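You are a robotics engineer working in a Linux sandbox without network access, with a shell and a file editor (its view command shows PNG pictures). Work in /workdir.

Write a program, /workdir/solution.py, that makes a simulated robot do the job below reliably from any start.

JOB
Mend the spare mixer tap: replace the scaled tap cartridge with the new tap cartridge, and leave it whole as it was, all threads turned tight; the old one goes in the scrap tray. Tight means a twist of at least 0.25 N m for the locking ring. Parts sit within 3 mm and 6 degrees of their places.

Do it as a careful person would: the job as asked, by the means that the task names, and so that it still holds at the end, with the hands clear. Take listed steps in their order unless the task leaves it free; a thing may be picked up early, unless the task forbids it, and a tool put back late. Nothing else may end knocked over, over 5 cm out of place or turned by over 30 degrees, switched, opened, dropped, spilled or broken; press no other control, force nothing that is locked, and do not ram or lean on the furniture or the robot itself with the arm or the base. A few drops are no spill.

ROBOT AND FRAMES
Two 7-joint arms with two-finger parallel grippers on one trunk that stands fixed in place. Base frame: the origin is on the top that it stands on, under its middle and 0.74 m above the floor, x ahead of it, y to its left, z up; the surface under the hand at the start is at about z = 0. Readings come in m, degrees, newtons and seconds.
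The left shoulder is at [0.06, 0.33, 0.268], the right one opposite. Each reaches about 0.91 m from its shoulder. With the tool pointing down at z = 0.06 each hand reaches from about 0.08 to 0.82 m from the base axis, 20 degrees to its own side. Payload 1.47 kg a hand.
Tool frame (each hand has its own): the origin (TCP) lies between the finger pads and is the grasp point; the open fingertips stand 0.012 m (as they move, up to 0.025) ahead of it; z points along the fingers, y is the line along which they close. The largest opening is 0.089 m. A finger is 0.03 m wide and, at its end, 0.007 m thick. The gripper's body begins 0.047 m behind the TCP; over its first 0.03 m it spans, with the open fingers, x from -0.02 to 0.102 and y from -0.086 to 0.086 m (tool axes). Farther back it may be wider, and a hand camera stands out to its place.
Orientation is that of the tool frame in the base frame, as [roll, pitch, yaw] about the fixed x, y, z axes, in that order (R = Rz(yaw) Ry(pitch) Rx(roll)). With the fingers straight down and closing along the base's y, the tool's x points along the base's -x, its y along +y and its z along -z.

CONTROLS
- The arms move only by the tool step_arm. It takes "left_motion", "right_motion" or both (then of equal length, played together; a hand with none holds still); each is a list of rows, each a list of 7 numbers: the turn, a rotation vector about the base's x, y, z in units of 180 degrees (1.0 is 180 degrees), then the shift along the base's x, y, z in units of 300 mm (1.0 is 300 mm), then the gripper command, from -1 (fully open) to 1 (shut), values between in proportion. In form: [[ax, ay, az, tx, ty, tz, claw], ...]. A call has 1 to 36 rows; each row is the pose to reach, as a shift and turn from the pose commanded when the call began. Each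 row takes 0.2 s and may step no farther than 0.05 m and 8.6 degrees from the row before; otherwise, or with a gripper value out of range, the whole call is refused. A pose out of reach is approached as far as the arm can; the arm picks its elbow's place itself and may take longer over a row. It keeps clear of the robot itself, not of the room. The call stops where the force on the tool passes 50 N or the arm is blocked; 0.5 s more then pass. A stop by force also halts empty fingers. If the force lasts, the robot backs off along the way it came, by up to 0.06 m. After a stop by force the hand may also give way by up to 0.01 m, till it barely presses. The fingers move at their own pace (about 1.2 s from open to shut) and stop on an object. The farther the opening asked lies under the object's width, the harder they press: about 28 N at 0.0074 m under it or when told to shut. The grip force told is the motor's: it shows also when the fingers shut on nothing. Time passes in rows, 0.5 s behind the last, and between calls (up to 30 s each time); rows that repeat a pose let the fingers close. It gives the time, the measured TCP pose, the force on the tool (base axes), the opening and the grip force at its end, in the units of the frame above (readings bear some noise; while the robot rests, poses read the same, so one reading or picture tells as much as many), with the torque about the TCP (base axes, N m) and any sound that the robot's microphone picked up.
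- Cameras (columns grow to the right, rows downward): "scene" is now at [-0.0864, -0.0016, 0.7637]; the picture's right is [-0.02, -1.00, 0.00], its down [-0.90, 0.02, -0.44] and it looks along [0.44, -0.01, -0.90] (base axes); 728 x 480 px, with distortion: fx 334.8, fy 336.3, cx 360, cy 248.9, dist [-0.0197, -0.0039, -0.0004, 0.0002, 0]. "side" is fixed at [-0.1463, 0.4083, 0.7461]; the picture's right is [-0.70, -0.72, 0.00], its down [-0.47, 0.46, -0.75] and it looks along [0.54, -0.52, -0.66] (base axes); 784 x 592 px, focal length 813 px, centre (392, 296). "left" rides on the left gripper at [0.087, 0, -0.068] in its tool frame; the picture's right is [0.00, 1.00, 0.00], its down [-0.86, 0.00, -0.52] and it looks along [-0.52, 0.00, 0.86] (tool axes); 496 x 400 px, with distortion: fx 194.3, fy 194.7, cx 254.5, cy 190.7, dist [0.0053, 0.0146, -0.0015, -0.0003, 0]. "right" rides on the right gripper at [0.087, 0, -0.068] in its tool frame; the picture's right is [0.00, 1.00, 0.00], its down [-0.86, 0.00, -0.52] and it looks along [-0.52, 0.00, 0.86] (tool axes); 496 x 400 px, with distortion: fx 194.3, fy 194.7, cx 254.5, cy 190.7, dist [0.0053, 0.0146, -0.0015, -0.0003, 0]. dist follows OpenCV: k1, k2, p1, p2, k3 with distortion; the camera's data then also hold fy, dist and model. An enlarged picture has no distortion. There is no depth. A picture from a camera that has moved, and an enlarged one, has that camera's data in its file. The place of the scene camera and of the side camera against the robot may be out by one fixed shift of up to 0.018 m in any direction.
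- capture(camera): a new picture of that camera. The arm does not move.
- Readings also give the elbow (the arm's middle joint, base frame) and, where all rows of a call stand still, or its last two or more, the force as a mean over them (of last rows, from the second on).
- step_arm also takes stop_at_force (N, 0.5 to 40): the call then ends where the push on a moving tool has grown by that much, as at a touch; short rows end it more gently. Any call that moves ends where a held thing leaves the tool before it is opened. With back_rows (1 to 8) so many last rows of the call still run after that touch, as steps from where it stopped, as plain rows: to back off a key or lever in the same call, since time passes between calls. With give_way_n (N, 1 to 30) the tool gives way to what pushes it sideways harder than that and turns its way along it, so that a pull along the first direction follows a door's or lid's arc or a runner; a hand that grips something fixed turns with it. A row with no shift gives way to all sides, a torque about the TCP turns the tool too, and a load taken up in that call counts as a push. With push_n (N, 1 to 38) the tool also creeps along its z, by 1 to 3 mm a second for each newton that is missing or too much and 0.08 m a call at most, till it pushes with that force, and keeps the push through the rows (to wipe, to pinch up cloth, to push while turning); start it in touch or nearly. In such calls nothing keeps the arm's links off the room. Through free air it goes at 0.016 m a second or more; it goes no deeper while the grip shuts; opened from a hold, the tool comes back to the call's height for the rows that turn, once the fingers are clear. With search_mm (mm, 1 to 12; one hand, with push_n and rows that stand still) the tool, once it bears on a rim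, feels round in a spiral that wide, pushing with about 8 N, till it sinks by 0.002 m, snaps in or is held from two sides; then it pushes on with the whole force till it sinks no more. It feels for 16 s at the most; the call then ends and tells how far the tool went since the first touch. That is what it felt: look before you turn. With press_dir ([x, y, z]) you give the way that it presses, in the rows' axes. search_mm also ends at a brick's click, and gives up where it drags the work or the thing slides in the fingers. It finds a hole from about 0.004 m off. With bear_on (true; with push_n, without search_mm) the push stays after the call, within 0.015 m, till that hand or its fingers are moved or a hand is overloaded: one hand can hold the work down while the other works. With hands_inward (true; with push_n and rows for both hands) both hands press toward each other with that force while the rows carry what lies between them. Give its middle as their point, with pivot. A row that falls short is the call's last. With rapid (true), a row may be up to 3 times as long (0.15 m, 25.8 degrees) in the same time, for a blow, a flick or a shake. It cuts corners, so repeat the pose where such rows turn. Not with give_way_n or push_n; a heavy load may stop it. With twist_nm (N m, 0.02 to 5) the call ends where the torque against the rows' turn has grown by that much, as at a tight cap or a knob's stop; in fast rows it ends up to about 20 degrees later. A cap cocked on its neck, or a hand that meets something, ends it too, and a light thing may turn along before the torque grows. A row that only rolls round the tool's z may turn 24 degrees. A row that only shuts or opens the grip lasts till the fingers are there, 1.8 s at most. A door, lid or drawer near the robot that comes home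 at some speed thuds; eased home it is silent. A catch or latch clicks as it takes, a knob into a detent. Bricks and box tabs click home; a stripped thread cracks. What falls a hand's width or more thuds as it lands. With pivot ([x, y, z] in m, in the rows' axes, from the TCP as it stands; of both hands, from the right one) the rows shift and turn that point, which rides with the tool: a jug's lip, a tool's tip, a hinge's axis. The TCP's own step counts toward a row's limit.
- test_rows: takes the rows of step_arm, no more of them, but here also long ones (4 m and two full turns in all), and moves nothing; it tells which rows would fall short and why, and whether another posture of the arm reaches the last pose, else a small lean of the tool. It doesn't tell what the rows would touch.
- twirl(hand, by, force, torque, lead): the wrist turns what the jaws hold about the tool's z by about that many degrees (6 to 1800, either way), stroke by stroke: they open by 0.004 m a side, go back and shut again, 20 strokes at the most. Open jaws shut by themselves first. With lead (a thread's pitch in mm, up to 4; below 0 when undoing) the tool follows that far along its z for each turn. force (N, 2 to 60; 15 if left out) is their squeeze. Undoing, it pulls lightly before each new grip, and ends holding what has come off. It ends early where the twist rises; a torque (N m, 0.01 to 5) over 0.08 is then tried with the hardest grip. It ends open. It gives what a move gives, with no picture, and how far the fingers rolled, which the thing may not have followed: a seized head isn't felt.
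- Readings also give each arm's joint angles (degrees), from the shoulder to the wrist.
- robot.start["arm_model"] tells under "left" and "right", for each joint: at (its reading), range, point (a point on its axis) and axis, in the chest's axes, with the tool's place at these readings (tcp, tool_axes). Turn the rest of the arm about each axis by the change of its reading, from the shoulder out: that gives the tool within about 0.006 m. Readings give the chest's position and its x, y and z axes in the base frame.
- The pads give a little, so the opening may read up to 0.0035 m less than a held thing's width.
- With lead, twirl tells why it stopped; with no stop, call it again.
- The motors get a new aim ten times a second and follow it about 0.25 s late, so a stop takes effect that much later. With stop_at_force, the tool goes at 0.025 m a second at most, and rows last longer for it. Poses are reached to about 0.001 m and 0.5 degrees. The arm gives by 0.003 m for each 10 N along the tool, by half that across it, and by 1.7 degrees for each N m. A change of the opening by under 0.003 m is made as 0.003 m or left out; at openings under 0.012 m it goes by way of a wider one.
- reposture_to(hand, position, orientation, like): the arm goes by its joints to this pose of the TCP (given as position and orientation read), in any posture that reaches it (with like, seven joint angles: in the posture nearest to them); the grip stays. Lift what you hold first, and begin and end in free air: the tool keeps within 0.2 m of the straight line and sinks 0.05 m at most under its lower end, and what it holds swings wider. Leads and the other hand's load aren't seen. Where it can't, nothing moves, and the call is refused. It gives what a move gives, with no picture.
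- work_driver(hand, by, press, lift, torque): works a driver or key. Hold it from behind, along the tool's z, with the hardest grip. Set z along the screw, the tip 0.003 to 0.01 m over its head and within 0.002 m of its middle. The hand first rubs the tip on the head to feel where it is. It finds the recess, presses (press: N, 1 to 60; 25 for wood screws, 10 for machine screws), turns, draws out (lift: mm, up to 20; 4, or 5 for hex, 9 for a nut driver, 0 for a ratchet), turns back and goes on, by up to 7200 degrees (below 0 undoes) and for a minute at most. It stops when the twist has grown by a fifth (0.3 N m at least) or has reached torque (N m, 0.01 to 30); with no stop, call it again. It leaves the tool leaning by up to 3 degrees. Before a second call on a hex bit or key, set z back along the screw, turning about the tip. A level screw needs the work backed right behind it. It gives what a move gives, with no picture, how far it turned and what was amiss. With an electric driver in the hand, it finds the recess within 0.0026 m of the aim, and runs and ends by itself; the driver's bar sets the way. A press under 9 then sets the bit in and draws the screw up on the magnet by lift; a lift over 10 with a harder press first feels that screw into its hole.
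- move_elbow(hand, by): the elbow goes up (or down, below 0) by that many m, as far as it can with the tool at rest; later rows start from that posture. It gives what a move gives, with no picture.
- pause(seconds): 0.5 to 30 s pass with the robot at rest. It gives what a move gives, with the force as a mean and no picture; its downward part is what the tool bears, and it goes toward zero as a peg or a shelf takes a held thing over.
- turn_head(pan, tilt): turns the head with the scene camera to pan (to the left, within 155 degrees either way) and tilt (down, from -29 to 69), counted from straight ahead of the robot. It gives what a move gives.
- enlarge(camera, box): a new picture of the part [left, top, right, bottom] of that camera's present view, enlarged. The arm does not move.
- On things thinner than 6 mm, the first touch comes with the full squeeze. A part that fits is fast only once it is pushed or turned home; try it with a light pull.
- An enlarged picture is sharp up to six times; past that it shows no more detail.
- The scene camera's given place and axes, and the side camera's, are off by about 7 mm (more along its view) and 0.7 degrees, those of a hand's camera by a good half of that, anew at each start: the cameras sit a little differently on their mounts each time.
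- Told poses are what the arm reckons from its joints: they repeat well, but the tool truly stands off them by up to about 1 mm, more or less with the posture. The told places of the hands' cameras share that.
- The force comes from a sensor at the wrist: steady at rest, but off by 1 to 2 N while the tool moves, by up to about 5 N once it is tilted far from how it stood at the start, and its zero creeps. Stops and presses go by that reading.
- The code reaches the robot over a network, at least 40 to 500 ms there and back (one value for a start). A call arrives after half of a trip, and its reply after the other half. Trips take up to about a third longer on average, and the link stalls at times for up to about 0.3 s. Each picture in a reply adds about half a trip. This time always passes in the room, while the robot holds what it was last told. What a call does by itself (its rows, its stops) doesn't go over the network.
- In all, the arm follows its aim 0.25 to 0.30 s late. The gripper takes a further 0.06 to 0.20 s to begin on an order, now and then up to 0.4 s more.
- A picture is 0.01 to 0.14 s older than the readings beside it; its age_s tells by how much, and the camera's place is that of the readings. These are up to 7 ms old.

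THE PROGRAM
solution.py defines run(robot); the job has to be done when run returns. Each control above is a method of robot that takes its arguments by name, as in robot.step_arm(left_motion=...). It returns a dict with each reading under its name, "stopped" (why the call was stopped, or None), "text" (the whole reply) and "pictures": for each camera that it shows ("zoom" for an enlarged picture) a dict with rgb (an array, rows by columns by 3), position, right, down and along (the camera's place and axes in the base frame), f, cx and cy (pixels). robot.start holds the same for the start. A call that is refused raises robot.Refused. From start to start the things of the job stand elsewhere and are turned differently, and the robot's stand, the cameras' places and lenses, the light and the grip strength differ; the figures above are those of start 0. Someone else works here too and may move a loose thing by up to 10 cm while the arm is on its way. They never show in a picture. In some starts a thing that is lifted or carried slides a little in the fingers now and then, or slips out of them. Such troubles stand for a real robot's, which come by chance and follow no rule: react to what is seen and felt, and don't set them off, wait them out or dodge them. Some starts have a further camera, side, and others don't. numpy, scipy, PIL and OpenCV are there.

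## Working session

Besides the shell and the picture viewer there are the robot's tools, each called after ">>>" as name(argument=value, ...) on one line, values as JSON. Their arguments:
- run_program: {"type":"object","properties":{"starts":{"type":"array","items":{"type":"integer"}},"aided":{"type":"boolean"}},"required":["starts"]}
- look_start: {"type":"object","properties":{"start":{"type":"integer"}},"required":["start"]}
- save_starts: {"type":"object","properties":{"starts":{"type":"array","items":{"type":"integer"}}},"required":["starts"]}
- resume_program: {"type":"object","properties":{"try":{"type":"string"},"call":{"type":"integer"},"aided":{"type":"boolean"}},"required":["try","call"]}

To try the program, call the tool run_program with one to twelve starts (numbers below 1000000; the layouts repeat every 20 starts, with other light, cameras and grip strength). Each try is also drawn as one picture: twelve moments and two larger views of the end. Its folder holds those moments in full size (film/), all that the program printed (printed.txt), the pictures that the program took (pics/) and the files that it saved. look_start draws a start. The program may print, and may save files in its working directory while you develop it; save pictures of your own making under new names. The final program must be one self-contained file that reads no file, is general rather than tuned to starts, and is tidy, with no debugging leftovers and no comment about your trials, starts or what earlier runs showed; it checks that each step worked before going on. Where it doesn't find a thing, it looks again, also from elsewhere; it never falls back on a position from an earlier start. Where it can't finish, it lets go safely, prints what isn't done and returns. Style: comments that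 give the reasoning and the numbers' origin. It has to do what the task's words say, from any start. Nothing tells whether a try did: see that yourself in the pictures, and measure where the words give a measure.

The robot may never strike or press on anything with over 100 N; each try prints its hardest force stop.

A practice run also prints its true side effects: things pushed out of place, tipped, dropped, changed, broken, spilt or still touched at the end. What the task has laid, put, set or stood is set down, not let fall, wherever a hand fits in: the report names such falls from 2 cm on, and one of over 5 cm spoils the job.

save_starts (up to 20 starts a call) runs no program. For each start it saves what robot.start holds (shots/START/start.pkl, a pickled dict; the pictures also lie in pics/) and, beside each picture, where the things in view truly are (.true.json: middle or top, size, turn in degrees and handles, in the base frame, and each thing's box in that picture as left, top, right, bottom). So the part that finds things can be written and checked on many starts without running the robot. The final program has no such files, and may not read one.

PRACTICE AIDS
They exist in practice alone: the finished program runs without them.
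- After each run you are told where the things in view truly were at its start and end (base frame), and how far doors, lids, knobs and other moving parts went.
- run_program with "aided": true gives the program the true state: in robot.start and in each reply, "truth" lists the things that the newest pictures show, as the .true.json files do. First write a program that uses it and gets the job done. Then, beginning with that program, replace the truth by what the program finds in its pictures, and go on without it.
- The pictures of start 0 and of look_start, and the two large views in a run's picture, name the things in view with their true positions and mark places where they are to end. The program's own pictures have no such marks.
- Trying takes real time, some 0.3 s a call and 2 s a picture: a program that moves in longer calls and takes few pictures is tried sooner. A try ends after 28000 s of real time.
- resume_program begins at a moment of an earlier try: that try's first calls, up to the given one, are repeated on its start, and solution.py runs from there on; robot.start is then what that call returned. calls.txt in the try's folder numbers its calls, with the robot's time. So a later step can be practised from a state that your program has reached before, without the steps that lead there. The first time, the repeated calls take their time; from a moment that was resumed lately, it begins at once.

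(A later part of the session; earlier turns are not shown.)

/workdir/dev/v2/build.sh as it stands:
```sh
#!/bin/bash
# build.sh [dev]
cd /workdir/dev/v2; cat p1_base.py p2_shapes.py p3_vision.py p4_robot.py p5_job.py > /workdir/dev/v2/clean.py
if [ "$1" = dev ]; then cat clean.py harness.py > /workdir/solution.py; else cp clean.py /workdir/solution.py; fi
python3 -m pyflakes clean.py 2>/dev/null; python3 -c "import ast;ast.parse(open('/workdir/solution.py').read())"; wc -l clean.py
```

```bash
cd /workdir && sed -n 1,480p dev/v2/p5_job.py
```

```text
# ----------------------------------------------------------------------- job

TRAVEL = 0.25           # TCP height at which a held part clears the tap
STAND_OFF = 0.065       # a part is looked at from this far behind its grip
SLACK = 0.018           # how much wider than a part the fingers open
TRAY_FLOOR, BLOCK_TOP = 0.004, 0.036
THREAD = 0.006          # length of the ring's thread; its pitch is 1.5 mm
STROKE = 240            # of the wrist's 350 degrees; turns the ring 1 mm along its thread


class Mishap(Exception):
    """A step went wrong; it may be tried again after a new look."""


class Failed(Exception):
    """The job cannot go on."""


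class Job:
    """The left hand does the work. The right one holds the tap down while parts are pulled off."""

    def __init__(self, robot):
        self.rig = Rig(robot)
        self.left, self.right = Hand(self.rig, "left"), Hand(self.rig, "right")
        self.eyes = Eyes(self.rig, self.left)
        self.tap = None                             # pose of the tap
        self.fitted = [OLD, RING, DOME, HANDLE]     # the parts on it, from the bottom up
        self.loose = {}                             # part -> pose, of those that stand about
        self.around = {POSTS: upright(STILL)}       # shape -> pose, of trays and leaflet
        self.held, self.in_hand = None, None        # the carried part, and its pose in the tool frame
        self.way_out = []                           # the right hand's way back from the spout
        self.bench = []                             # places on the table, away from its edges

    # ---- what is where

    def things(self, but=()):
        """(shape, pose) of all that is known to stand on the table."""
        things = [(shape, pose) for shape, pose in self.around.items() if shape not in but]
        things += [(part.shape, pose) for part, pose in self.loose.items() if part not in but]
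        if self.tap and "tap" not in but:
            things.append((tap_shape([part for part in self.fitted if part not in but]), self.tap))
        if "right" not in but:
            things.append((hand_shape(self.right.gap), self.right.pose))
        return things

    def screens(self, *but):
        """All that may hide the things named from a camera."""
        screens = self.things(but) + [(hand_shape(self.left.gap, camera=False), self.left.pose)]
        if self.held and self.held not in but:
            screens.append((self.held.shape, self.left.pose @ self.in_hand))
        return screens

    def floor(self, places):
        """Height of what a thing would stand on at these places."""
        heights = np.zeros(np.shape(places)[:-1])
        for tray in {PARTS_TRAY, SCRAP_TRAY} & set(self.around):
            inside = np.abs(self.around[tray].inverse()(places)[..., :2]).max(-1) < 0.1
            heights = np.where(inside, TRAY_FLOOR, heights)
        if self.tap:
            local = self.tap.inverse()(places)
            inside = (np.abs(local[..., 0] - 0.03) < 0.09) & (np.abs(local[..., 1]) < 0.06)
            heights = np.where(inside, BLOCK_TOP, heights)
        return heights

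    def probe(self, gap):
        """Points on the left hand and what it carries, in the tool frame."""
        points = hand_shape(gap).skin(0.012)
        return np.vstack([points, self.in_hand(self.held.shape.skin(0.01))]) if self.held else points

    # ---- moving about

    def grips(self, part):
        return abs(self.left.gap - part.width) < 0.004

    def steer(self, pose, **how):
        """Move the left hand where it should meet nothing."""
        stopped = self.left.go(pose, **how)
        if self.held and not self.grips(self.held):
            raise Mishap(f"the {self.held.name} left the fingers")
        if stopped:
            raise Mishap("the hand met something on its way")

    def rise(self, height=TRAVEL):
        if self.left.pose.pos[2] < height - 0.005:
            self.steer(self.left.pose.raised_to(height), step=0.015 if self.held else 0.03)

    def cross(self, pose, gap=None):
        """Go straight up, then across to above a pose, at the lowest height that clears all."""
        room, probe = Room(self.things()), self.probe(max(self.left.gap, gap or 0))
        for height in np.arange(TRAVEL, 0.38, 0.04):
            start, end = self.left.pose.raised_to(height), pose.raised_to(height)
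            if min(room.clearance(way(probe)) for way in self.left.route(start, end, 30)) > 0.014:
                break
        self.rise(height)
        for way in self.left.route(self.left.pose, end):
            self.steer(way, gap=gap)

    def travel(self, pose, gap=None):
        self.cross(pose, gap)
        if not self.left.is_at(pose, 0.002):
            self.steer(pose, step=0.025)

    def choose(self, options, gap, room):
        """Of (tool pose, cost) options take the cheapest that is clear and in reach; go above it."""
        probe, ranked = self.probe(gap), []
        for pose, cost in options:
            roll, stretch = abs(self.left.roll(pose)), self.left.stretch(pose)
            if roll < 155 and 0.18 < stretch < 0.64:
                clear = room.clearance(pose(probe))
                cramp = 20 * max(0, 0.025 - clear) + 3 * max(0, 0.24 - stretch, stretch - 0.59)
                if clear > 0.007:
                    ranked.append((cost + cramp + 0.0003 * roll, pose))
        ranked = [pose for _, pose in sorted(ranked, key=lambda entry: entry[0])]
        for _ in range(5):
            if not ranked:
                break
            pose = ranked[0]
            self.cross(pose, None if self.held else gap)
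            if self.left.reaches([pose]):
                return pose
            ranked = [other for other in ranked
                      if length(other.pos - pose.pos) > 0.03 or length(other.turn_to(pose)) > 25]
        raise Mishap("no pose for the hand is both clear and in reach")

    def hover(self, point, height, roll=0):
        """Bring the hand over a point, or as near to that as the arm reaches."""
        azimuth = self.left.azimuth(point)
        out = np.clip(length((point - self.left.shoulder)[:2]), 0.25, 0.62)
        pose = Pose(pointing_down(azimuth + roll), at(self.left.shoulder + heading(azimuth) * out, height))
        self.travel(pose)
        self.left.move(rest=1)      # a picture is a little older than its pose

    def park(self, hand):
        """Out to the side, above the leaflet's top and out of the scene camera's way."""
        place = np.array([0.33, 0.45 * hand.side, 0.36])
        pose = Pose(pointing_down(hand.azimuth(place) - 110 * hand.side), place)
        if not hand.is_at(pose, 0.01):
            start = hand.pose.raised_to(0.33)
            if any(hand.go(way) for way in [start, *hand.route(start, pose)]):
                raise Mishap(f"the {hand.name} hand met something on its way out")

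    # ---- finding things

    def outlooks(self, near, but):
        """Wide views: from over the place where a thing was last known, then from the head,
        then from over the whole table."""
        for roll in (-100, 100, 0) if near is not None else ():
            self.hover(near, 0.3, roll)
            yield self.eyes.look("left", self.screens(*but)), grid(at(near, 0), 0.17, 0.006)
        table = grid(np.array([0.4, 0.05, 0]), 0.6, 0.006)
        table = table[np.abs(table[:, 0] - 0.4) < 0.33]
        for pan in (0, 25):
            yield self.overview(pan, but), table
        for y, roll in itertools.product((0.35, 0.1, -0.15), (-100, 100)):
            self.hover(np.array([0.35, y, 0]), 0.33, roll)
            yield self.eyes.look("left", self.screens(*but)), grid(np.array([0.35, y, 0]), 0.25, 0.006)

    def overview(self, pan, but=()):
        self.let_tap_go()
        self.park(self.left)
        self.park(self.right)
        if length(np.subtract(self.rig.readings["head pan, tilt"], (pan, 62))) > 1:
            self.rig.call("turn_head", pan=pan, tilt=62)
        return self.eyes.look("scene", self.screens(*but))

    def seek(self, shapes, rots, near, but, least, spacing=1, on_top=False):
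        """Pose of a standing thing, which may have any of these shapes; None if it is not found.

        What a wide view suggests counts only once an enlarged view bears it out.
        """
        yaw = 5 * (len(rots) > 1)
        for view, places in self.outlooks(near, but):
            step = 0.006 * spacing
            places = places[(np.rint((places - places[0]) / 0.006) % spacing == 0).all(-1)]
            places = places + UP * self.floor(places)[:, None] * on_top
            hints = [(match, shape) for shape in shapes
                     for match in view.search(shape, rots, places, step, sliding(step / 2, yaw), 0.0015, 8)]
            for hint, shape in sorted(hints, key=lambda entry: -entry[0].score)[:3]:
                if hint.score > 0.12:
                    size = max(1.3 * shape.extent, 0.12)
                    close = self.eyes.zoom(view.name, hint.pose(shape.middle), size, self.screens(*but))
                    match = close.refine(shape, hint.pose, sliding(0.002, yaw / 2), 0.002, size / 250)
                    if match.score > least:
                        return match.pose
        return None

    def find_tap(self, unsure=None):
        """Find the tap wherever it stands; the part named may or may not be on it."""
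        shapes = [tap_shape(self.fitted)]
        if unsure:
            rest = [part for part in self.fitted if part is not unsure]
            shapes = [tap_shape(rest), tap_shape(rest + [unsure])]
        if self.tap:
            pose = self.seek(shapes, yaws(self.tap.yaw - 40, self.tap.yaw + 41, 10), self.tap.pos, ["tap"], 0.25)
        else:
            pose = self.seek(shapes, yaws(0, 360, 10), None, ["tap"], 0.25, spacing=2)
        if not pose:
            raise Failed("the tap was not found")
        self.tap = pose

    def find_loose(self, part, near):
        rots = yaws(0, 360, 15 if part is HANDLE else 360)
        pose = self.seek([part.shape], rots, near, [part], 0.35, on_top=True)
        if not pose:
            raise Failed(f"the {part.name} was not found")
        self.loose[part] = pose

    def measure_tap(self, without=None):
        """Measure the tap's axis from where the hand is."""
        parts = [part for part in self.fitted if part is not without]
        view = self.eyes.zoom("left", at(self.tap.pos, 0.14), 0.13, self.screens("tap"))
        if without:
            view.screens.append((without.shape, self.tap.shifted(UP * without.seat)))
        places = grid(self.tap.pos, 0.01, 0.002)
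        match = view.search(tap_shape(parts), [self.tap.rot], places, 0.002, sliding(0.001))[0]
        if match.score < 0.28:
            raise Mishap("the tap is not where it was")
        self.tap = match.pose
        return view

    def measure_spout(self):
        """Measure which way the tap points, from the long edges of its block and spout."""
        view = self.eyes.zoom("left", self.tap(np.array([0.03, 0, 0.08])), 0.25, self.screens("tap"))
        match = view.refine(tap_shape(self.fitted), self.tap, sliding(0.001, 3), 0.002, 0.0007)
        if match.score < 0.25:
            raise Mishap("the tap is not where it was")
        self.tap = Pose(match.pose.rot, self.tap.pos)

    def measure_on_tap(self, part):
        """Match of a part on the tap's axis, at whatever height it sits."""
        view = self.measure_tap(without=part)
        view.screens = self.screens(part)
        places = self.tap.pos + UP * np.arange(part.seat - 0.002, part.entry + 0.003, 0.001)[:, None]
        moves, rots = [(UP * 0.001, STILL)], [self.tap.rot]
        if part is HANDLE:
            moves, rots = moves + [(STILL, UP * 5)], yaws(self.tap.yaw, self.tap.yaw + 360, 10)
        return view.search(part.shape, rots, places, 0.002, moves)[0]

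    def measure_loose(self, part, pose):
        """Measure a standing part from where the hand is."""
        view = self.eyes.zoom("left", pose(part.shape.middle), 0.12, self.screens(part))
        rots = yaws(pose.yaw - 20, pose.yaw + 21, 10) if part is HANDLE else [pose.rot]
        places = grid(at(pose.pos, self.floor(pose.pos)), 0.02, 0.0025)
        match = view.search(part.shape, rots, places, 0.0025, sliding(0.0012, 5 * (part is HANDLE)))[0]
        if match.score < 0.35:
            raise Mishap(f"the {part.name} is not where it was")
        self.loose[part] = match.pose
        return match.pose

    def measure_in_hand(self):
        """See how the carried part sits in the fingers: it may slide and tip between the pads."""
        part, tool = self.held, self.left.pose
        pose, (x, y, z) = tool @ self.in_hand, tool.rot.T
        view = self.eyes.zoom("left", pose(part.shape.middle), 0.11, self.screens(part))
        places = np.array([pose.pos + x * a + z * b for a in np.arange(-6, 7, 2) * MM
                           for b in np.arange(-12, 15, 2) * MM])
        moves = [(x * MM, STILL), (y * MM / 2, STILL), (z * MM, STILL), (STILL, y * 3)]
        moves += [(STILL, pose.rot[:, 2] * 3)] * (part is HANDLE)
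        match = view.search(part.shape, [pose.rot], places, 0.002, moves, keep=3)[0]
        if match.score < 0.3:
            raise Mishap(f"the {part.name} does not sit in the fingers as it should")
        # Less than this is within the measurement's own error, and the grip is the better guide.
        if length(match.pose.pos - pose.pos) > 1.5 * MM or length(match.pose.turn_to(pose)) > 1.8:
            centred = match.pose.shifted(-y * ((match.pose(UP * part.height / 2) - tool.pos) @ y))
            self.in_hand = tool.inverse() @ centred
        return tool @ self.in_hand

    def measure_tray(self, tray):
        """Measure a tray from where the hand is; look for it if it is not there."""
        pose = self.around[tray]
        view = self.eyes.look("left", self.screens(tray))
        match = view.search(tray, yaws(pose.yaw - 8, pose.yaw + 9, 4), grid(pose.pos, 0.03, 0.005), 0.005,
                            sliding(0.003, 2), 0.0015, 2)[0]
        pose = match.pose if match.score > 0.45 else self.seek([tray], yaws(0, 90, 8), pose.pos, [tray], 0.4, 2)
        if not pose:
            raise Failed("a tray was not found again")
        self.around[tray] = pose

    def map_bench(self):
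        """Places at least 6 cm from where the table's own colour ends, as the head sees it."""
        view = self.overview(0)
        places = grid(np.array([0.35, 0.25, 0]), 0.5, 0.01).reshape(101, 101, 3)
        hues = view.sample(view.hues(), places)
        shown = view.shows(places.reshape(-1, 3)).reshape(101, 101)
        bare = shown & (self.floor(places) == 0)
        wood = length(hues - np.median(hues[bare & (length(places - self.tap.pos) < 0.2)], axis=0)) < 0.13
        table = wood | ~bare & view.covers(places)
        table = ndimage.distance_transform_edt(ndimage.binary_closing(table, iterations=2), 0.01) > 0.06
        self.bench = places[table & (wood & bare | (self.floor(places) == TRAY_FLOOR))]

    def survey(self):
        for shape, rots in ((LEAFLET, yaws(-150, -29, 5)), (PARTS_TRAY, yaws(0, 90, 8)), (SCRAP_TRAY, yaws(0, 90, 8))):
            pose = self.seek([shape], rots, None, [shape], 0.35, spacing=3)
            if pose:
                self.around[shape] = pose
        if SCRAP_TRAY not in self.around:
            raise Failed("the scrap tray was not found")
        self.find_tap()
        self.find_loose(NEW, None)
        self.map_bench()

    def calibrate(self):
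        """Look at the handle from five sides and heights: that gives the hand camera's true pose
        and the tap's. The head camera is out by up to 2 cm, so the rest is measured anew too."""
        sightings, wides = [], []
        for roll, height in ((-130, 0.33), (-130, 0.235), (-45, 0.27), (45, 0.33), (130, 0.33)):
            pose = Pose(pointing_down(self.left.azimuth(self.tap.pos) + roll), at(self.tap.pos, height))
            self.travel(pose, OPEN)
            self.left.move(rest=2)
            handle, reach = self.tap.shifted(UP * HANDLE.seat), 0.015 if sightings else 0.04
            view = self.eyes.zoom("left", handle(UP * HANDLE.height), 0.06 + 2 * reach, self.screens("tap"))
            match = view.search(HANDLE.shape, yaws(handle.yaw - 8, handle.yaw + 9, 8), grid(handle.pos, reach, 0.003),
                                0.003, sliding(0.0015, 4, 0.004), 0.0002)[0]
            if match.score < 0.4:
                raise Mishap("the tap is not where it was")
            if not sightings:
                self.tap = upright(at(match.pose.pos, 0), match.pose.yaw)
            sightings.append((view, match.pose))
            if height > 0.3:
                wides.append((self.eyes.look("left"), self.eyes.mount.inverse(), self.left.pose))
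        old_fix = self.eyes.fix
        self.tap, misfit = self.eyes.calibrate(sightings)
        if misfit > 0.7 * MM:
            raise Mishap("the views of the tap do not agree")
        for thing in [shape for shape in self.around if shape is not POSTS] + [NEW]:
            places, shape = (self.loose, NEW.shape) if thing is NEW else (self.around, thing)
            best = Match(places[thing], 0.35)
            for view, _, tool in wides:
                view.camera = tool @ self.eyes.mount @ self.eyes.fix
                view.screens = self.things([thing]) + [(hand_shape(OPEN, camera=False), tool)]
                match = view.search(shape, [best.pose.rot], grid(places[thing].pos, 0.03, 0.005), 0.005,
                                    sliding(0.003, 0 if thing is NEW else 2), 0.0015, 2)[0]
                best = max(best, match, key=lambda entry: entry.score)
            places[thing] = best.pose

    # ---- the right hand

    def hold_tap(self):
        """Grip the spout from its end, leaning out of the left hand's way.

        The tap stands loose and weighs less than the pull that its parts need. The spout climbs
        at 12 degrees; 66 mm from the tap's axis its middle is 87 mm high.
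        """
        if self.way_out:
            return
        hand, spout = self.right, self.tap.yaw
        outward, sideways = heading(spout), heading(spout + 90)
        # The left hand watches from the side, in case the tap is moved meanwhile.
        watch = self.tap.pos - 0.19 * outward
        self.travel(Pose(pointing_down(spout + 180 if abs(self.left.roll(upright(watch, spout + 180))) < 150
                                       else spout + 130), at(watch, 0.3)))
        start = Pose(pointing_down(min(spout + 10, -70)), np.array([0.36, -0.2, 0.36]))
        for way in hand.route(hand.pose, start):
            hand.go(way, gap=0.045)
        room, probe = Room(self.things(["tap", "right"])), hand_shape(0.045).skin(0.012)
        leans = [(46, 26), (46, 35), (45, 45), (42, 60), (39, 60)]
        back = [(46, -35), (46, -25)]       # toward the robot: better for a spout that points ahead
        for tilt, side in back + leans if spout > -65 else leans + back:
            rot = turn(turn(sideways, -12) @ outward, -side) @ turn(sideways, tilt) @ pointing_down(spout)
            grip = Pose(rot, at(self.tap.pos, 0.087) + 0.066 * outward - 0.008 * rot[:, 2])
            before = grip.shifted(-0.05 * rot[:, 2])
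            away = UP + 0.35 * outward + sideways * np.sign(side) * max(0, abs(side) - 28) / 55
            way = [before.shifted(0.16 * away), before.shifted(0.08 * away), before, grip]
            if (min(room.clearance(pose(probe)) for pose in way) > 0.007
                    and hand.reaches(way + [grip.shifted(-0.008 * UP)])):
                break
        else:
            raise Failed("the right hand cannot reach the spout")
        self.way_out = [way[0]]
        hand.go(way[0])
        self.measure_spout()
        self.way_out = [before, way[0]]
        if hand.go(before, step=0.025) or hand.go(grip, step=0.005, stop_at_force=6):
            self.let_tap_go()
            raise Mishap("the right hand met something on its way to the spout")
        hand.settle(grip)
        hand.tare()
        hand.move(gap=0)
        if abs(hand.gap - 0.0228) > 0.004:
            self.let_tap_go()
            raise Mishap("the right hand missed the spout")

    def let_tap_go(self):
        if self.way_out:
            if self.right.asked_gap == 0:
                self.right.load(0)
                self.right.move(gap=0.045)
            for pose in self.way_out:
                self.right.go(pose, step=0.02)
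            self.way_out = []
            self.park(self.right)

    # ---- gripping and letting go

    def grips_on(self, part, pose, azimuths):
        """Tool poses that grip a standing part from above."""
        return [Pose(pointing_down(azimuth), pose.pos + UP * part.grip) for azimuth in azimuths]

    def azimuths(self, part, pose):
        """The fingers must pass the handle's lever; the other parts are round."""
        if part is HANDLE:
            return [pose.yaw + off for off in (0, 180, 15, -15, 165, 195)]
        return np.arange(0, 360, 15)

    def close_on(self, part, grip):
        """Come down round a part from the stand-off, feeling for anything in the way, and grip."""
        self.left.settle(grip.shifted(-STAND_OFF * grip.rot[:, 2]))
        self.steer(grip, step=0.005, stop_at_force=6)
        self.left.settle(grip)
        self.left.tare()
        self.left.move(gap=0)
        if not self.grips(part):
            raise Mishap(f"the fingers missed the {part.name}")

    def grip_on_tap(self, part, roll=None):
        """Grip the top part on the tap. Gives how far it sits above its seat."""
        seat = self.tap.shifted(UP * part.seat)
        azimuths = self.azimuths(part, seat) if roll is None else [self.left.azimuth(seat.pos) + roll]
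        options = [(grip, 0.0005 * length(self.left.pose.turn_to(grip))) for grip in self.grips_on(part, seat, azimuths)]
        grip = self.choose(options, part.width + SLACK, Room(self.things(["tap", "right"])))
        self.steer(grip.raised_to(TRAVEL), rest=1)
        match = self.measure_on_tap(part)
        if match.score < 0.3:
            raise Mishap(f"the {part.name} is not on the tap")
        proud = match.pose.pos[2] - part.seat
        proud *= proud > 1.5 * MM
        pose = Pose(match.pose.rot, at(self.tap.pos, part.seat + proud))
        grip = Pose(pose.rot @ seat.rot.T @ grip.rot, pose.pos + UP * part.grip)
        self.steer(grip.shifted(UP * STAND_OFF))
        self.close_on(part, grip)
        self.in_hand = self.left.pose.inverse() @ pose
        return proud

    def pick_up(self, part):
        """Grip a part that stands on the table or in a tray, and lift it."""
        pose = self.loose[part]
        options = [(grip, 0.0) for grip in self.grips_on(part, pose, self.azimuths(part, pose))]
        if part is HANDLE:      # the wrist must be able to turn the lever over the spout later
            later = [self.left.roll(self.tap @ pose.inverse() @ grip) for grip, _ in options]
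            options = [(grip, 0.0005 * abs(roll) + (abs(roll) > 150)) for (grip, _), roll in zip(options, later)]
        grip = self.choose(options, part.width + SLACK, Room(self.things([part])))
        self.steer(grip.shifted(-STAND_OFF * grip.rot[:, 2]), step=0.025, rest=1)
        seen = self.measure_loose(part, pose)
        if length(seen.pos - pose.pos) > 0.012:
            return self.pick_up(part)       # what was clear there need not be clear here
        self.close_on(part, seen @ pose.inverse() @ grip)
        self.held, self.in_hand = part, self.left.pose.inverse() @ self.loose.pop(part)
        self.rise()

    def let_go(self, part):
        """Take the load off, open, and draw back along the fingers."""
        self.left.load(0)
        self.held = None
        self.left.move(gap=part.width + SLACK)
        self.steer(self.left.pose.shifted(-STAND_OFF * self.left.pose.rot[:, 2]), step=0.02, rest=1)

    def set_down(self, places, costs):
        """Stand the carried part at the best of these places, and see that it stands."""
        part = self.held
        self.measure_in_hand()
        tools = [upright(STILL, yaw) @ self.in_hand.inverse() for yaw in np.arange(0, 360, 30)]
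        options = [(tool.shifted(at(place, floor)), cost)
                   for place, floor, cost in zip(places, self.floor(places), costs) for tool in tools]
        tool = self.choose(options, part.width + SLACK, Room(self.things()))
        pose = tool @ self.in_hand
        # A part may have slid a centimetre on the way, so the last 2 cm are felt for.
        self.steer(tool.shifted(UP * 0.02), step=0.025, rest=2)
        self.left.tare()
        touched = self.left.move(-UP * 0.032, step=0.002, stop_at_force=3)
        if not self.grips(part):
            raise Mishap(f"the {part.name} left the fingers")
        if not touched or abs(self.measure_in_hand().pos[2] - pose.pos[2]) > 0.004:
            self.bench = self.bench[length((self.bench - pose.pos)[:, :2]) > 0.06]
            raise Mishap(f"the {part.name} did not come down on a level top")
        self.loose[part] = pose
        self.let_go(part)
        self.measure_loose(part, pose)

    def set_aside(self):
```

```bash
cd /workdir && sed -n 481,1000p dev/v2/p5_job.py; cat dev/v2/harness.py
```

```text
        """Stand the carried part near the tap, where the arm is at ease and neighbours leave room."""
        places = self.bench[length((self.bench - self.left.shoulder)[:, :2]) > 0.3]
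        places = places[(places[:, 0] > 0.12) & (length((places - self.tap.pos)[:, :2]) > 0.14)]
        if SCRAP_TRAY in self.around:
            places = places[length(places - self.around[SCRAP_TRAY].pos) > 0.2]
        for pose in self.loose.values():
            places = places[length((places - pose.pos)[:, :2]) > 0.1]
        costs = length(places - self.tap.pos)
        nearest = np.argsort(costs)[:900]
        self.set_down(places[nearest], costs[nearest])

    # ---- taking the tap apart

    def pull(self, part):
        """Draw a pushed-on part off, with the tap borne down by 22 N against the pull."""
        self.right.load(22)
        start, way = self.left.pose.pos[2], 0.038 if part is OLD else 0.004
        for _ in range(40):
            risen = self.left.pose.pos[2] - start
            if risen > way and self.left.force[2] > -2.5:
                return
            if self.left.force[2] < -42 or not self.grips(part):
                break
            self.left.yield_and_feed(0.002 if risen < 0.002 else 0.004)
        raise Mishap(f"the {part.name} did not come off")

    def regrip_ring(self, roll, proud):
        """Let go of the ring, roll the wrist back, and grip it again, centred on the tap's axis."""
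        grip = Pose(pointing_down(self.left.azimuth(self.tap.pos) + roll),
                    at(self.tap.pos, RING.seat + RING.grip + proud))
        self.left.move(gap=RING.width + 0.012)
        back = self.left.route(self.left.pose, grip, 8)
        self.left.move(spin=sum(a.turn_to(b)[2] for a, b in zip([self.left.pose] + back, back)) * UP, rate=20)
        self.left.go(grip, rest=1)
        self.left.tare()
        self.left.move(gap=0)
        if not self.grips(RING):
            raise Mishap("the fingers missed the locking ring")
        self.in_hand = self.left.pose.inverse() @ self.tap.shifted(UP * (RING.seat + proud))

    def unscrew(self, proud):
        """Undo the ring stroke by stroke, until a light tug lifts it."""
        self.right.load(8)
        for stroke in range(10):
            # The first stroke is slower: it has to break the ring loose.
            if self.left.move(UP * MM, UP * STROKE, rate=16 if stroke else 8):
                raise Mishap("the locking ring would not turn")
            proud = min(proud + MM, THREAD)
            if proud > THREAD - 1.5 * MM:
                height = self.left.pose.pos[2]
                self.left.move(UP * 0.0035, rest=2)
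                if self.left.pose.pos[2] - height > 0.002 and self.left.force[2] > -4:
                    return
                self.left.move(-UP * 0.0035)
            self.regrip_ring(-STROKE / 2, proud)
        raise Mishap("the locking ring did not come off")

    def detach(self, part):
        self.hold_tap()
        if part is RING:
            self.unscrew(self.grip_on_tap(part, -STROKE / 2))
        else:
            self.grip_on_tap(part)
            self.pull(part)
        self.held = part
        self.fitted.remove(part)
        self.rise()

    def take_off(self, part):
        if part in self.fitted:
            self.detach(part)
        if self.held:
            self.set_aside()

    def scrap(self, part):
        """Stand the old cartridge well inside the scrap tray, and see both there."""
        if part in self.fitted:
            self.detach(part)
        self.let_tap_go()
        if not self.held and not self.in_scrap(part):
            self.pick_up(part)
        if self.held:
            self.hover(self.around[SCRAP_TRAY].pos, TRAVEL, 90)
            self.measure_tray(SCRAP_TRAY)
            places = grid(STILL, 0.06, 0.01)
            self.set_down(self.around[SCRAP_TRAY](places), length(places))
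        self.hover(self.loose[part].pos, TRAVEL, self.left.roll(self.left.pose))
        self.measure_tray(SCRAP_TRAY)
        if not self.in_scrap(part):
            raise Mishap("the old cartridge is not in the scrap tray")

    def in_scrap(self, part):
        middle = self.around[SCRAP_TRAY].inverse()(self.loose[part](part.shape.middle))
        return np.abs(middle[:2]).max() < 0.075

    # ---- putting it together

    def bring(self, part):
        """Bring the carried part straight over the tap's axis, just short of touching."""
        yaw = self.tap.yaw
        if part is not HANDLE:      # the ring arrives with the wrist wound up for its first stroke
            azimuth = self.left.azimuth(self.tap.pos) + (STROKE / 2 if part is RING else 0)
            yaw = azimuth - self.in_hand.inverse().yaw
        tool = upright(self.tap.pos, yaw) @ self.in_hand.inverse()
        # Seen from straight above, the part hides the tap.
        aside = tool.rot[:, 1] * np.sign(tool.rot[:, 1] @ (self.left.shoulder - tool.pos))
        self.travel(tool.shifted(0.06 * aside).raised_to(TRAVEL))
        self.left.move(rest=1)
        self.measure_tap()
        if part is HANDLE:
            self.measure_spout()
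            yaw = self.tap.yaw
        self.steer((upright(self.tap.pos, yaw) @ self.in_hand.inverse()).raised_to(TRAVEL), rest=1)
        self.measure_in_hand()
        tool = upright(at(self.tap.pos, part.entry + 0.004), yaw) @ self.in_hand.inverse()
        self.left.settle(tool.raised_to(TRAVEL))
        self.steer(tool, step=0.005, stop_at_force=4)
        self.left.move(rest=2)
        self.left.tare()

    def push(self, part, most):
        """Feed the gripped part down, giving way sideways, until it takes this force."""
        for _ in range(50):
            if self.left.yield_and_feed(-0.002) > most:
                return
            if not self.grips(part):
                raise Mishap(f"the {part.name} left the fingers")
            # By now the pads slide over the part, and the fingertips are about to meet the tap.
            if self.left.pose.pos[2] < part.seat + part.grip - 0.003:
                return

    def start_thread(self):
        """Lower the ring onto its thread. Its hole may catch on the cartridge; a twist frees it."""
        for _ in range(4):
            self.push(RING, 5)
            if self.measure_in_hand().pos[2] < RING.seat + THREAD + 0.003:
                return
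            self.left.move(spin=UP * 15)
            self.left.move(spin=-UP * 15)
            self.left.yield_and_feed(MM)
        raise Mishap("the locking ring did not come down to its thread")

    def screw(self, proud):
        """Run the ring down stroke by stroke, and tighten it."""
        for _ in range(12):
            self.regrip_ring(STROKE / 2, proud)
            # Near the seat it turns slowly, since a stop takes effect a quarter second late.
            pieces = 2 if proud < 2.5 * MM else 1
            for _ in range(pieces):
                if self.left.move(-UP * MM / pieces, -UP * STROKE / pieces, rate=8 / pieces, twist_nm=0.2):
                    if self.tighten():
                        return
                    break
            proud = max(proud - MM, 0)
        raise Mishap("the locking ring did not come tight")

    def tighten(self):
        """Turn on in small steps until the twist is well over the 0.25 N m asked for.

        The pads slip at about 0.5 N m, which spares the thread, and single readings scatter by
        0.2 N m while they do. So several must be high.
        """
        twists = []
        for _ in range(12):
            self.left.move(spin=-UP * 2.5, rest=2)
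            twists.append(self.left.twist)
            self.rig.call("pause", seconds=0.5)
            twists.append(self.left.twist)
            if np.sum(np.array(twists) > 0.42) >= 2:
                return True
        return np.sum(np.array(twists) > 0.3) >= 4

    def press(self, part):
        """Press a part home with the fingertips, which can push harder than the pads can hold.

        On the dome they stand either side of the cartridge. Push fits take up to about 35 N.
        """
        gap = 0.03 if part is DOME else 0.014
        top = Pose(pointing_down(self.left.pose.yaw), at(self.tap.pos, part.seat + part.height + fingertips(gap)))
        self.left.move(gap=gap)
        self.left.settle(top.shifted(UP * 0.03))
        self.left.tare()
        self.left.move(-UP * 0.036, step=0.003, stop_at_force=3)
        heard = len(self.rig.sounds)
        for _ in range(20):
            if self.left.yield_and_feed(-0.0015) > 40 or self.snapped(heard):
                break
        self.left.load(0)
        self.left.move(UP * 0.004)
        self.left.go(top.raised_to(TRAVEL), step=0.02, rest=1)

    def snapped(self, since):
        return any("snap" in sound or "click" in sound for sound in self.rig.sounds[since:])

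    def put_on(self, part):
        """Fit a part, make it fast, and see that it sits at its place."""
        heard = len(self.rig.sounds)
        if part in self.fitted:
            self.let_tap_go()
            self.grip_on_tap(part, STROKE / 2 if part is RING else None)
            self.held = part
        else:
            if not self.held:
                self.pick_up(part)
            self.let_tap_go()
            self.bring(part)
            self.fitted.append(part)
        if part is RING:
            self.start_thread()
            proud = np.clip((self.left.pose @ self.in_hand).pos[2] - RING.seat, 0, THREAD)
            self.left.load(0)
            self.held = None
            self.screw(proud)
        else:
            # The pads slide on the dome at 19 N and on the handle soon after; on the cartridge
            # the fingertips come to bear on its shoulder.
            self.push(part, {NEW: 36, DOME: 14, HANDLE: 20}[part])
        self.let_go(part)
        if part in (DOME, HANDLE) and not self.snapped(heard):
            self.press(part)
        self.left.move(gap=part.width + SLACK)
        self.check_seated(part)

    def check_seated(self, part):
        self.steer(self.left.pose.raised_to(TRAVEL), rest=1)
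        match = self.measure_on_tap(part)
        if match.score < 0.3:
            raise Mishap(f"the {part.name} is not on the tap")
        if part is HANDLE:
            self.measure_spout()
        # Within the 3 mm and 6 degrees asked for, with room for the measurement's error.
        if match.pose.pos[2] - part.seat > 0.002 or (part is HANDLE and abs(wrap(match.pose.yaw - self.tap.yaw)) > 4):
            self.detach(part)
            self.set_aside()
            raise Mishap(f"the {part.name} did not sit at its place")

    # ---- when a step goes wrong

    def regroup(self, part):
        """Get the hand clear, and find out anew where the tap and the part are."""
        self.rig.call("pause", seconds=2)       # what has fallen comes to rest
        last = self.loose[part].pos if part in self.loose else self.left.pose.pos
        if self.held and (not self.grips(self.held) or self.held in self.fitted):
            self.held = None
        if not self.held and self.left.asked_gap == 0:
            self.left.load(0)
            self.left.move(gap=max(part.width if part else 0, self.left.gap) + SLACK)
        self.left.move(UP * 0.004)
        self.rise()
        if self.held or not part:
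            self.find_tap()
            return
        if length((last - self.tap.pos)[:2]) < 0.1 or part in self.fitted:
            self.find_tap(unsure=part)
            self.fitted = [other for other in self.fitted if other is not part] + [part]
            self.loose.pop(part, None)
            self.hover(self.tap.pos, TRAVEL, self.left.roll(self.left.pose))
            if self.measure_on_tap(part).score > 0.3:
                return
            self.fitted.remove(part)
        self.loose.pop(part, None)
        self.find_loose(part, last)

    def insist(self, step, part=None):
        """Do a step; after a mishap look again and take it up from where things then are."""
        for attempt in range(6):
            try:
                if attempt:
                    self.regroup(part)
                return step(part) if part else step()
            except Mishap as mishap:
                reason = mishap
        raise Failed(reason)

    def wind_up(self):
        """Leave nothing in the hands, and both of them clear of the work."""
        def empty_left():
            if self.held and self.grips(self.held) and self.held not in self.fitted:
                self.rise()
                self.set_aside()
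            self.held = None
            if self.left.asked_gap == 0:
                self.left.load(0)
                self.left.move(gap=min(self.left.gap + SLACK, OPEN))
        for action in (empty_left, self.rise, self.let_tap_go, lambda: self.park(self.left)):
            try:
                action()
            except (Mishap, Failed, self.rig.robot.Refused) as error:
                print(f"While clearing away: {error}.")

    def steps(self):
        """(what it achieves, action) in order."""
        steps = [("find the things", self.survey), ("measure the tap", lambda: self.insist(self.calibrate))]
        for verb, step, parts in (("take off", self.take_off, (HANDLE, DOME, RING)), ("scrap", self.scrap, (OLD,)),
                                  ("fit", self.put_on, (NEW, RING, DOME, HANDLE))):
            steps += [(f"{verb} the {part.name}", functools.partial(self.insist, step, part)) for part in parts]
        return steps


def run(robot):
    job = Job(robot)
    steps = job.steps()
    try:
        while steps:
            steps[0][1]()
            steps.pop(0)
    except (Mishap, Failed, robot.Refused) as error:
        print(f"Stopped: {error}. Not done: {'; '.join(name for name, _ in steps)}.")
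    job.wind_up()
    if not steps:
        print("The tap has its new cartridge and is whole again; the old one is in the scrap tray.")


# ======================= development harness (not part of the final program) =======================
import pickle as _pk, time as _tm, traceback as _tb
_LOG=open('log.txt','w'); _J=[]; _N=[0,0]; _TRUTH={}
def _log(*a): print(*a,file=_LOG,flush=True)
def _fmt(v):
    if isinstance(v,Part): return v.name
    if isinstance(v,Match): return f'<{_fmt(v.pose)} s={v.score:.2f}>'
    if isinstance(v,Pose): return f'({v.pos[0]*1000:.1f},{v.pos[1]*1000:.1f},{v.pos[2]*1000:.1f}|{v.yaw:.1f},{min(v.tilt,180-v.tilt) if v.tilt>100 else v.tilt:.1f})'
    if isinstance(v,(float,np.floating)): return f'{v:.4g}'
    if isinstance(v,np.ndarray): return str(np.round(v,3).tolist()) if v.size<4 else f'[{len(v)}]'
    if isinstance(v,(list,tuple)): return '['+','.join(_fmt(x) for x in v)+']' if len(v)<4 else f'[{len(v)}]'
    if isinstance(v,(str,int,bool,type(None),np.bool_)): return str(v)
    return type(v).__name__
_D=[0]
def _wrap(cls,name,after=None):
    f=getattr(cls,name)
    def g(self,*a,**k):
        _log('  '*_D[0]+f'{_N[0]} {name}({",".join(_fmt(x) for x in a)})'); _D[0]+=1
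        try: r=f(self,*a,**k)
        except Exception as e:
            if not getattr(e,'_seen',0): e._seen=1; _log('  '*_D[0]+f'!! {type(e).__name__}: {e} | at {_fmt(_J[0].left.pose)} gap {_J[0].left.gap}')
            raise
        finally: _D[0]-=1
        t=(_fmt(r) if r is not None else '')+(' '+after(self) if after else '')
        if t: _log('  '*_D[0]+'  -> '+t)
        return r
    setattr(cls,name,g)
for _n in 'survey calibrate find_loose hold_tap let_tap_go grip_on_tap pick_up set_down pull unscrew take_off scrap bring push start_thread screw tighten press put_on check_seated regroup wind_up choose measure_on_tap measure_loose measure_in_hand seek let_go'.split():
    if hasattr(Job,_n): _wrap(Job,_n)
for _n in ('find_tap','measure_tap','measure_spout'): _wrap(Job,_n,lambda s:_fmt(s.tap))
_wrap(Job,'measure_tray',lambda s:_fmt(s.around[SCRAP_TRAY])); _wrap(Job,'map_bench',lambda s:str(len(s.bench)))
_wrap(Eyes,'calibrate',lambda s:_fmt(s.fix.pos*1000))
_call=Rig.call
def _c(self,control,**k):
    r=_call(self,control,**k); _N[0]+=1
    ex=[l[:150] for l in r['text'].split('\n') if not l.startswith(('left_','right_','time_s','chest','head','left joints','right joints')) and 'of its own' not in l and 'stops so far' not in l and l!='taken' and 'every row' not in l]
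    for t in r.get('truth') or []:
        if 'centre' in t: _TRUTH[t['name']]=t
    if control in('step_arm','pause') and _J:
        h=_J[0].right if 'right_motion' in k else _J[0].left
        _log('  '*_D[0]+f'. {_N[0]} {h.name[0]} {_fmt(h.pose)} F={np.round(h.force,1).tolist()} T={h.twist:.2f} g={h.gap} t={r["time_s"]}')
    if ex: _log('  '*_D[0]+f'# {_N[0]} {control} {ex}')
    return r
Rig.call=_c
_view=Eyes.view
def _v(self,name,picture,rgb,screens):
    v=_view(self,name,picture,rgb,screens); v.k=_N[0]; v.im=np.ascontiguousarray(rgb[:,:,::-1])
    cv2.imwrite(f'raw{v.k:04d}.png',v.im)
    _pk.dump(dict(name=name,f=v.f,centre=v.centre,camera=tuple(v.camera),tool=tuple(self.hand.pose),gap=self.hand.gap,truth=dict(_TRUTH)),open(f'raw{v.k:04d}.pkl','wb'))
    return v
Eyes.view=_v
def _draw(v,shape,m,tag):
    _log('  '*_D[0]+f'~ v{v.k:04d} {tag}')
    if m.pose is not None:
        P,_,_=shape.outline(m.pose.inverse()(v.camera.pos)); ok=v.shows(m.pose(P),[(shape,m.pose)]); v.im=v.im.copy()
        for q in v.pixels(m.pose(P[ok])): cv2.circle(v.im,(int(q[0]*16),int(q[1]*16)),12,(0,255,0),-1,cv2.LINE_AA,4)
    cv2.imwrite(f'v{v.k:04d}.jpg',v.im)
_search,_refine=View.search,View.refine; _IN=[0]
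def _s(self,shape,*a,**k):
    _IN[0]+=1; t=_tm.process_time(); r=_search(self,shape,*a,**k); _IN[0]-=1
    sec=[m.score for m in r[1:] if length(m.pose.pos-r[0].pose.pos)>0.004]+[0]
    _draw(self,shape,r[0],f'search {_fmt(r[0])} 2nd {sec[0]:.2f} {_tm.process_time()-t:.1f}s'); return r
def _r(self,shape,*a,**k):
    r=_refine(self,shape,*a,**k)
    if not _IN[0]: _draw(self,shape,r,f'refine {_fmt(r)}')
    return r
View.search,View.refine=_s,_r
_init=Job.__init__
def _i(self,robot): _init(self,robot); _J.append(self)
Job.__init__=_i
_run=run
def run(robot):
    try: _run(robot)
    except Exception: _log(_tb.format_exc()); print(_tb.format_exc()[-700:])
    _log('END calls',_N[0],'cpu',_tm.process_time())
```

```bash
cd /workdir && dev/v2/build.sh dev && ls runs | tail -30
```

```text
1457 clean.py
011_start2
012_start2
013_start2
014_start2
015_start2
016_start2
017_start2
018_start0
018_start11
018_start7
019_start10
019_start11
019_start12
019_start13
019_start14
019_start15
019_start17
019_start3
020_start1
020_start10
020_start11
020_start12
020_start13
020_start14
020_start17
020_start3
020_start4
020_start5
020_start6
020_start8
```

>>> run_program(starts=[0,1], aided=true)

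```text
start 0: the program ran to its end; ended at 836 s after 516 calls; force stops 0; side effects: none; picture: runs/021_start0/film.png
truly, at the start (base frame, m): spare mixer tap middle [0.246, 0.057, 0.074], turned -90.0 degrees; new tap cartridge middle [0.339, 0.224, 0.042], turned -92.0 degrees; dome cover middle [0.246, 0.087, 0.148], turned -90.0 degrees; tap handle middle [0.246, 0.053, 0.182], turned -90.0 degrees; scrap tray top [0.278, -0.184, 0.004], turned -87.0 degrees; leaflet middle [0.548, 0.03, 0.133], turned -81.0 degrees; parts tray middle [0.286, 0.28, 0.006], turned -92.0 degrees; scrap tray middle [0.278, -0.184, 0.006], turned -87.0 degrees
truly, at the end (base frame, m): spare mixer tap middle [0.248, 0.059, 0.074], turned -88.0 degrees; new tap cartridge middle [0.246, 0.089, 0.15], turned -129.0 degrees; dome cover middle [0.247, 0.089, 0.148], turned 159.0 degrees; tap handle middle [0.248, 0.055, 0.182], turned -88.0 degrees; scaled tap cartridge middle [0.278, -0.181, 0.042], turned -151.0 degrees; scrap tray top [0.278, -0.184, 0.004], turned -87.0 degrees; parts tray middle [0.286, 0.28, 0.006], turned -92.0 degrees; scrap tray middle [0.278, -0.184, 0.006], turned -87.0 degrees
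The tap has its new cartridge and is whole again; the old one is in the scrap tray.

start 1: the program ran to its end; ended at 984 s after 567 calls; force stops 0; side effects: none; picture: runs/021_start1/film.png
truly, at the start (base frame, m): spare mixer tap middle [0.292, 0.102, 0.074], turned -110.0 degrees; new tap cartridge middle [0.399, 0.294, 0.042], turned -99.0 degrees; dome cover middle [0.303, 0.13, 0.148], turned -110.0 degrees; tap handle middle [0.291, 0.098, 0.182], turned -110.0 degrees; scrap tray top [0.337, -0.158, 0.004], turned -90.0 degrees; leaflet middle [0.596, 0.117, 0.133], turned -90.0 degrees
truly, at the end (base frame, m): spare mixer tap middle [0.291, 0.099, 0.074], turned -110.0 degrees; new tap cartridge middle [0.301, 0.127, 0.15], turned -139.0 degrees; locking ring middle [0.301, 0.128, 0.146], turned -115.0 degrees; dome cover middle [0.301, 0.128, 0.148], turned 143.0 degrees; tap handle middle [0.289, 0.096, 0.182], turned -111.0 degrees; scaled tap cartridge middle [0.337, -0.159, 0.042], turned 1.0 degrees; scrap tray top [0.337, -0.158, 0.004], turned -90.0 degrees; parts tray middle [0.353, 0.357, 0.006], turned -99.0 degrees
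The tap has its new cartridge and is whole again; the old one is in the scrap tray.
```

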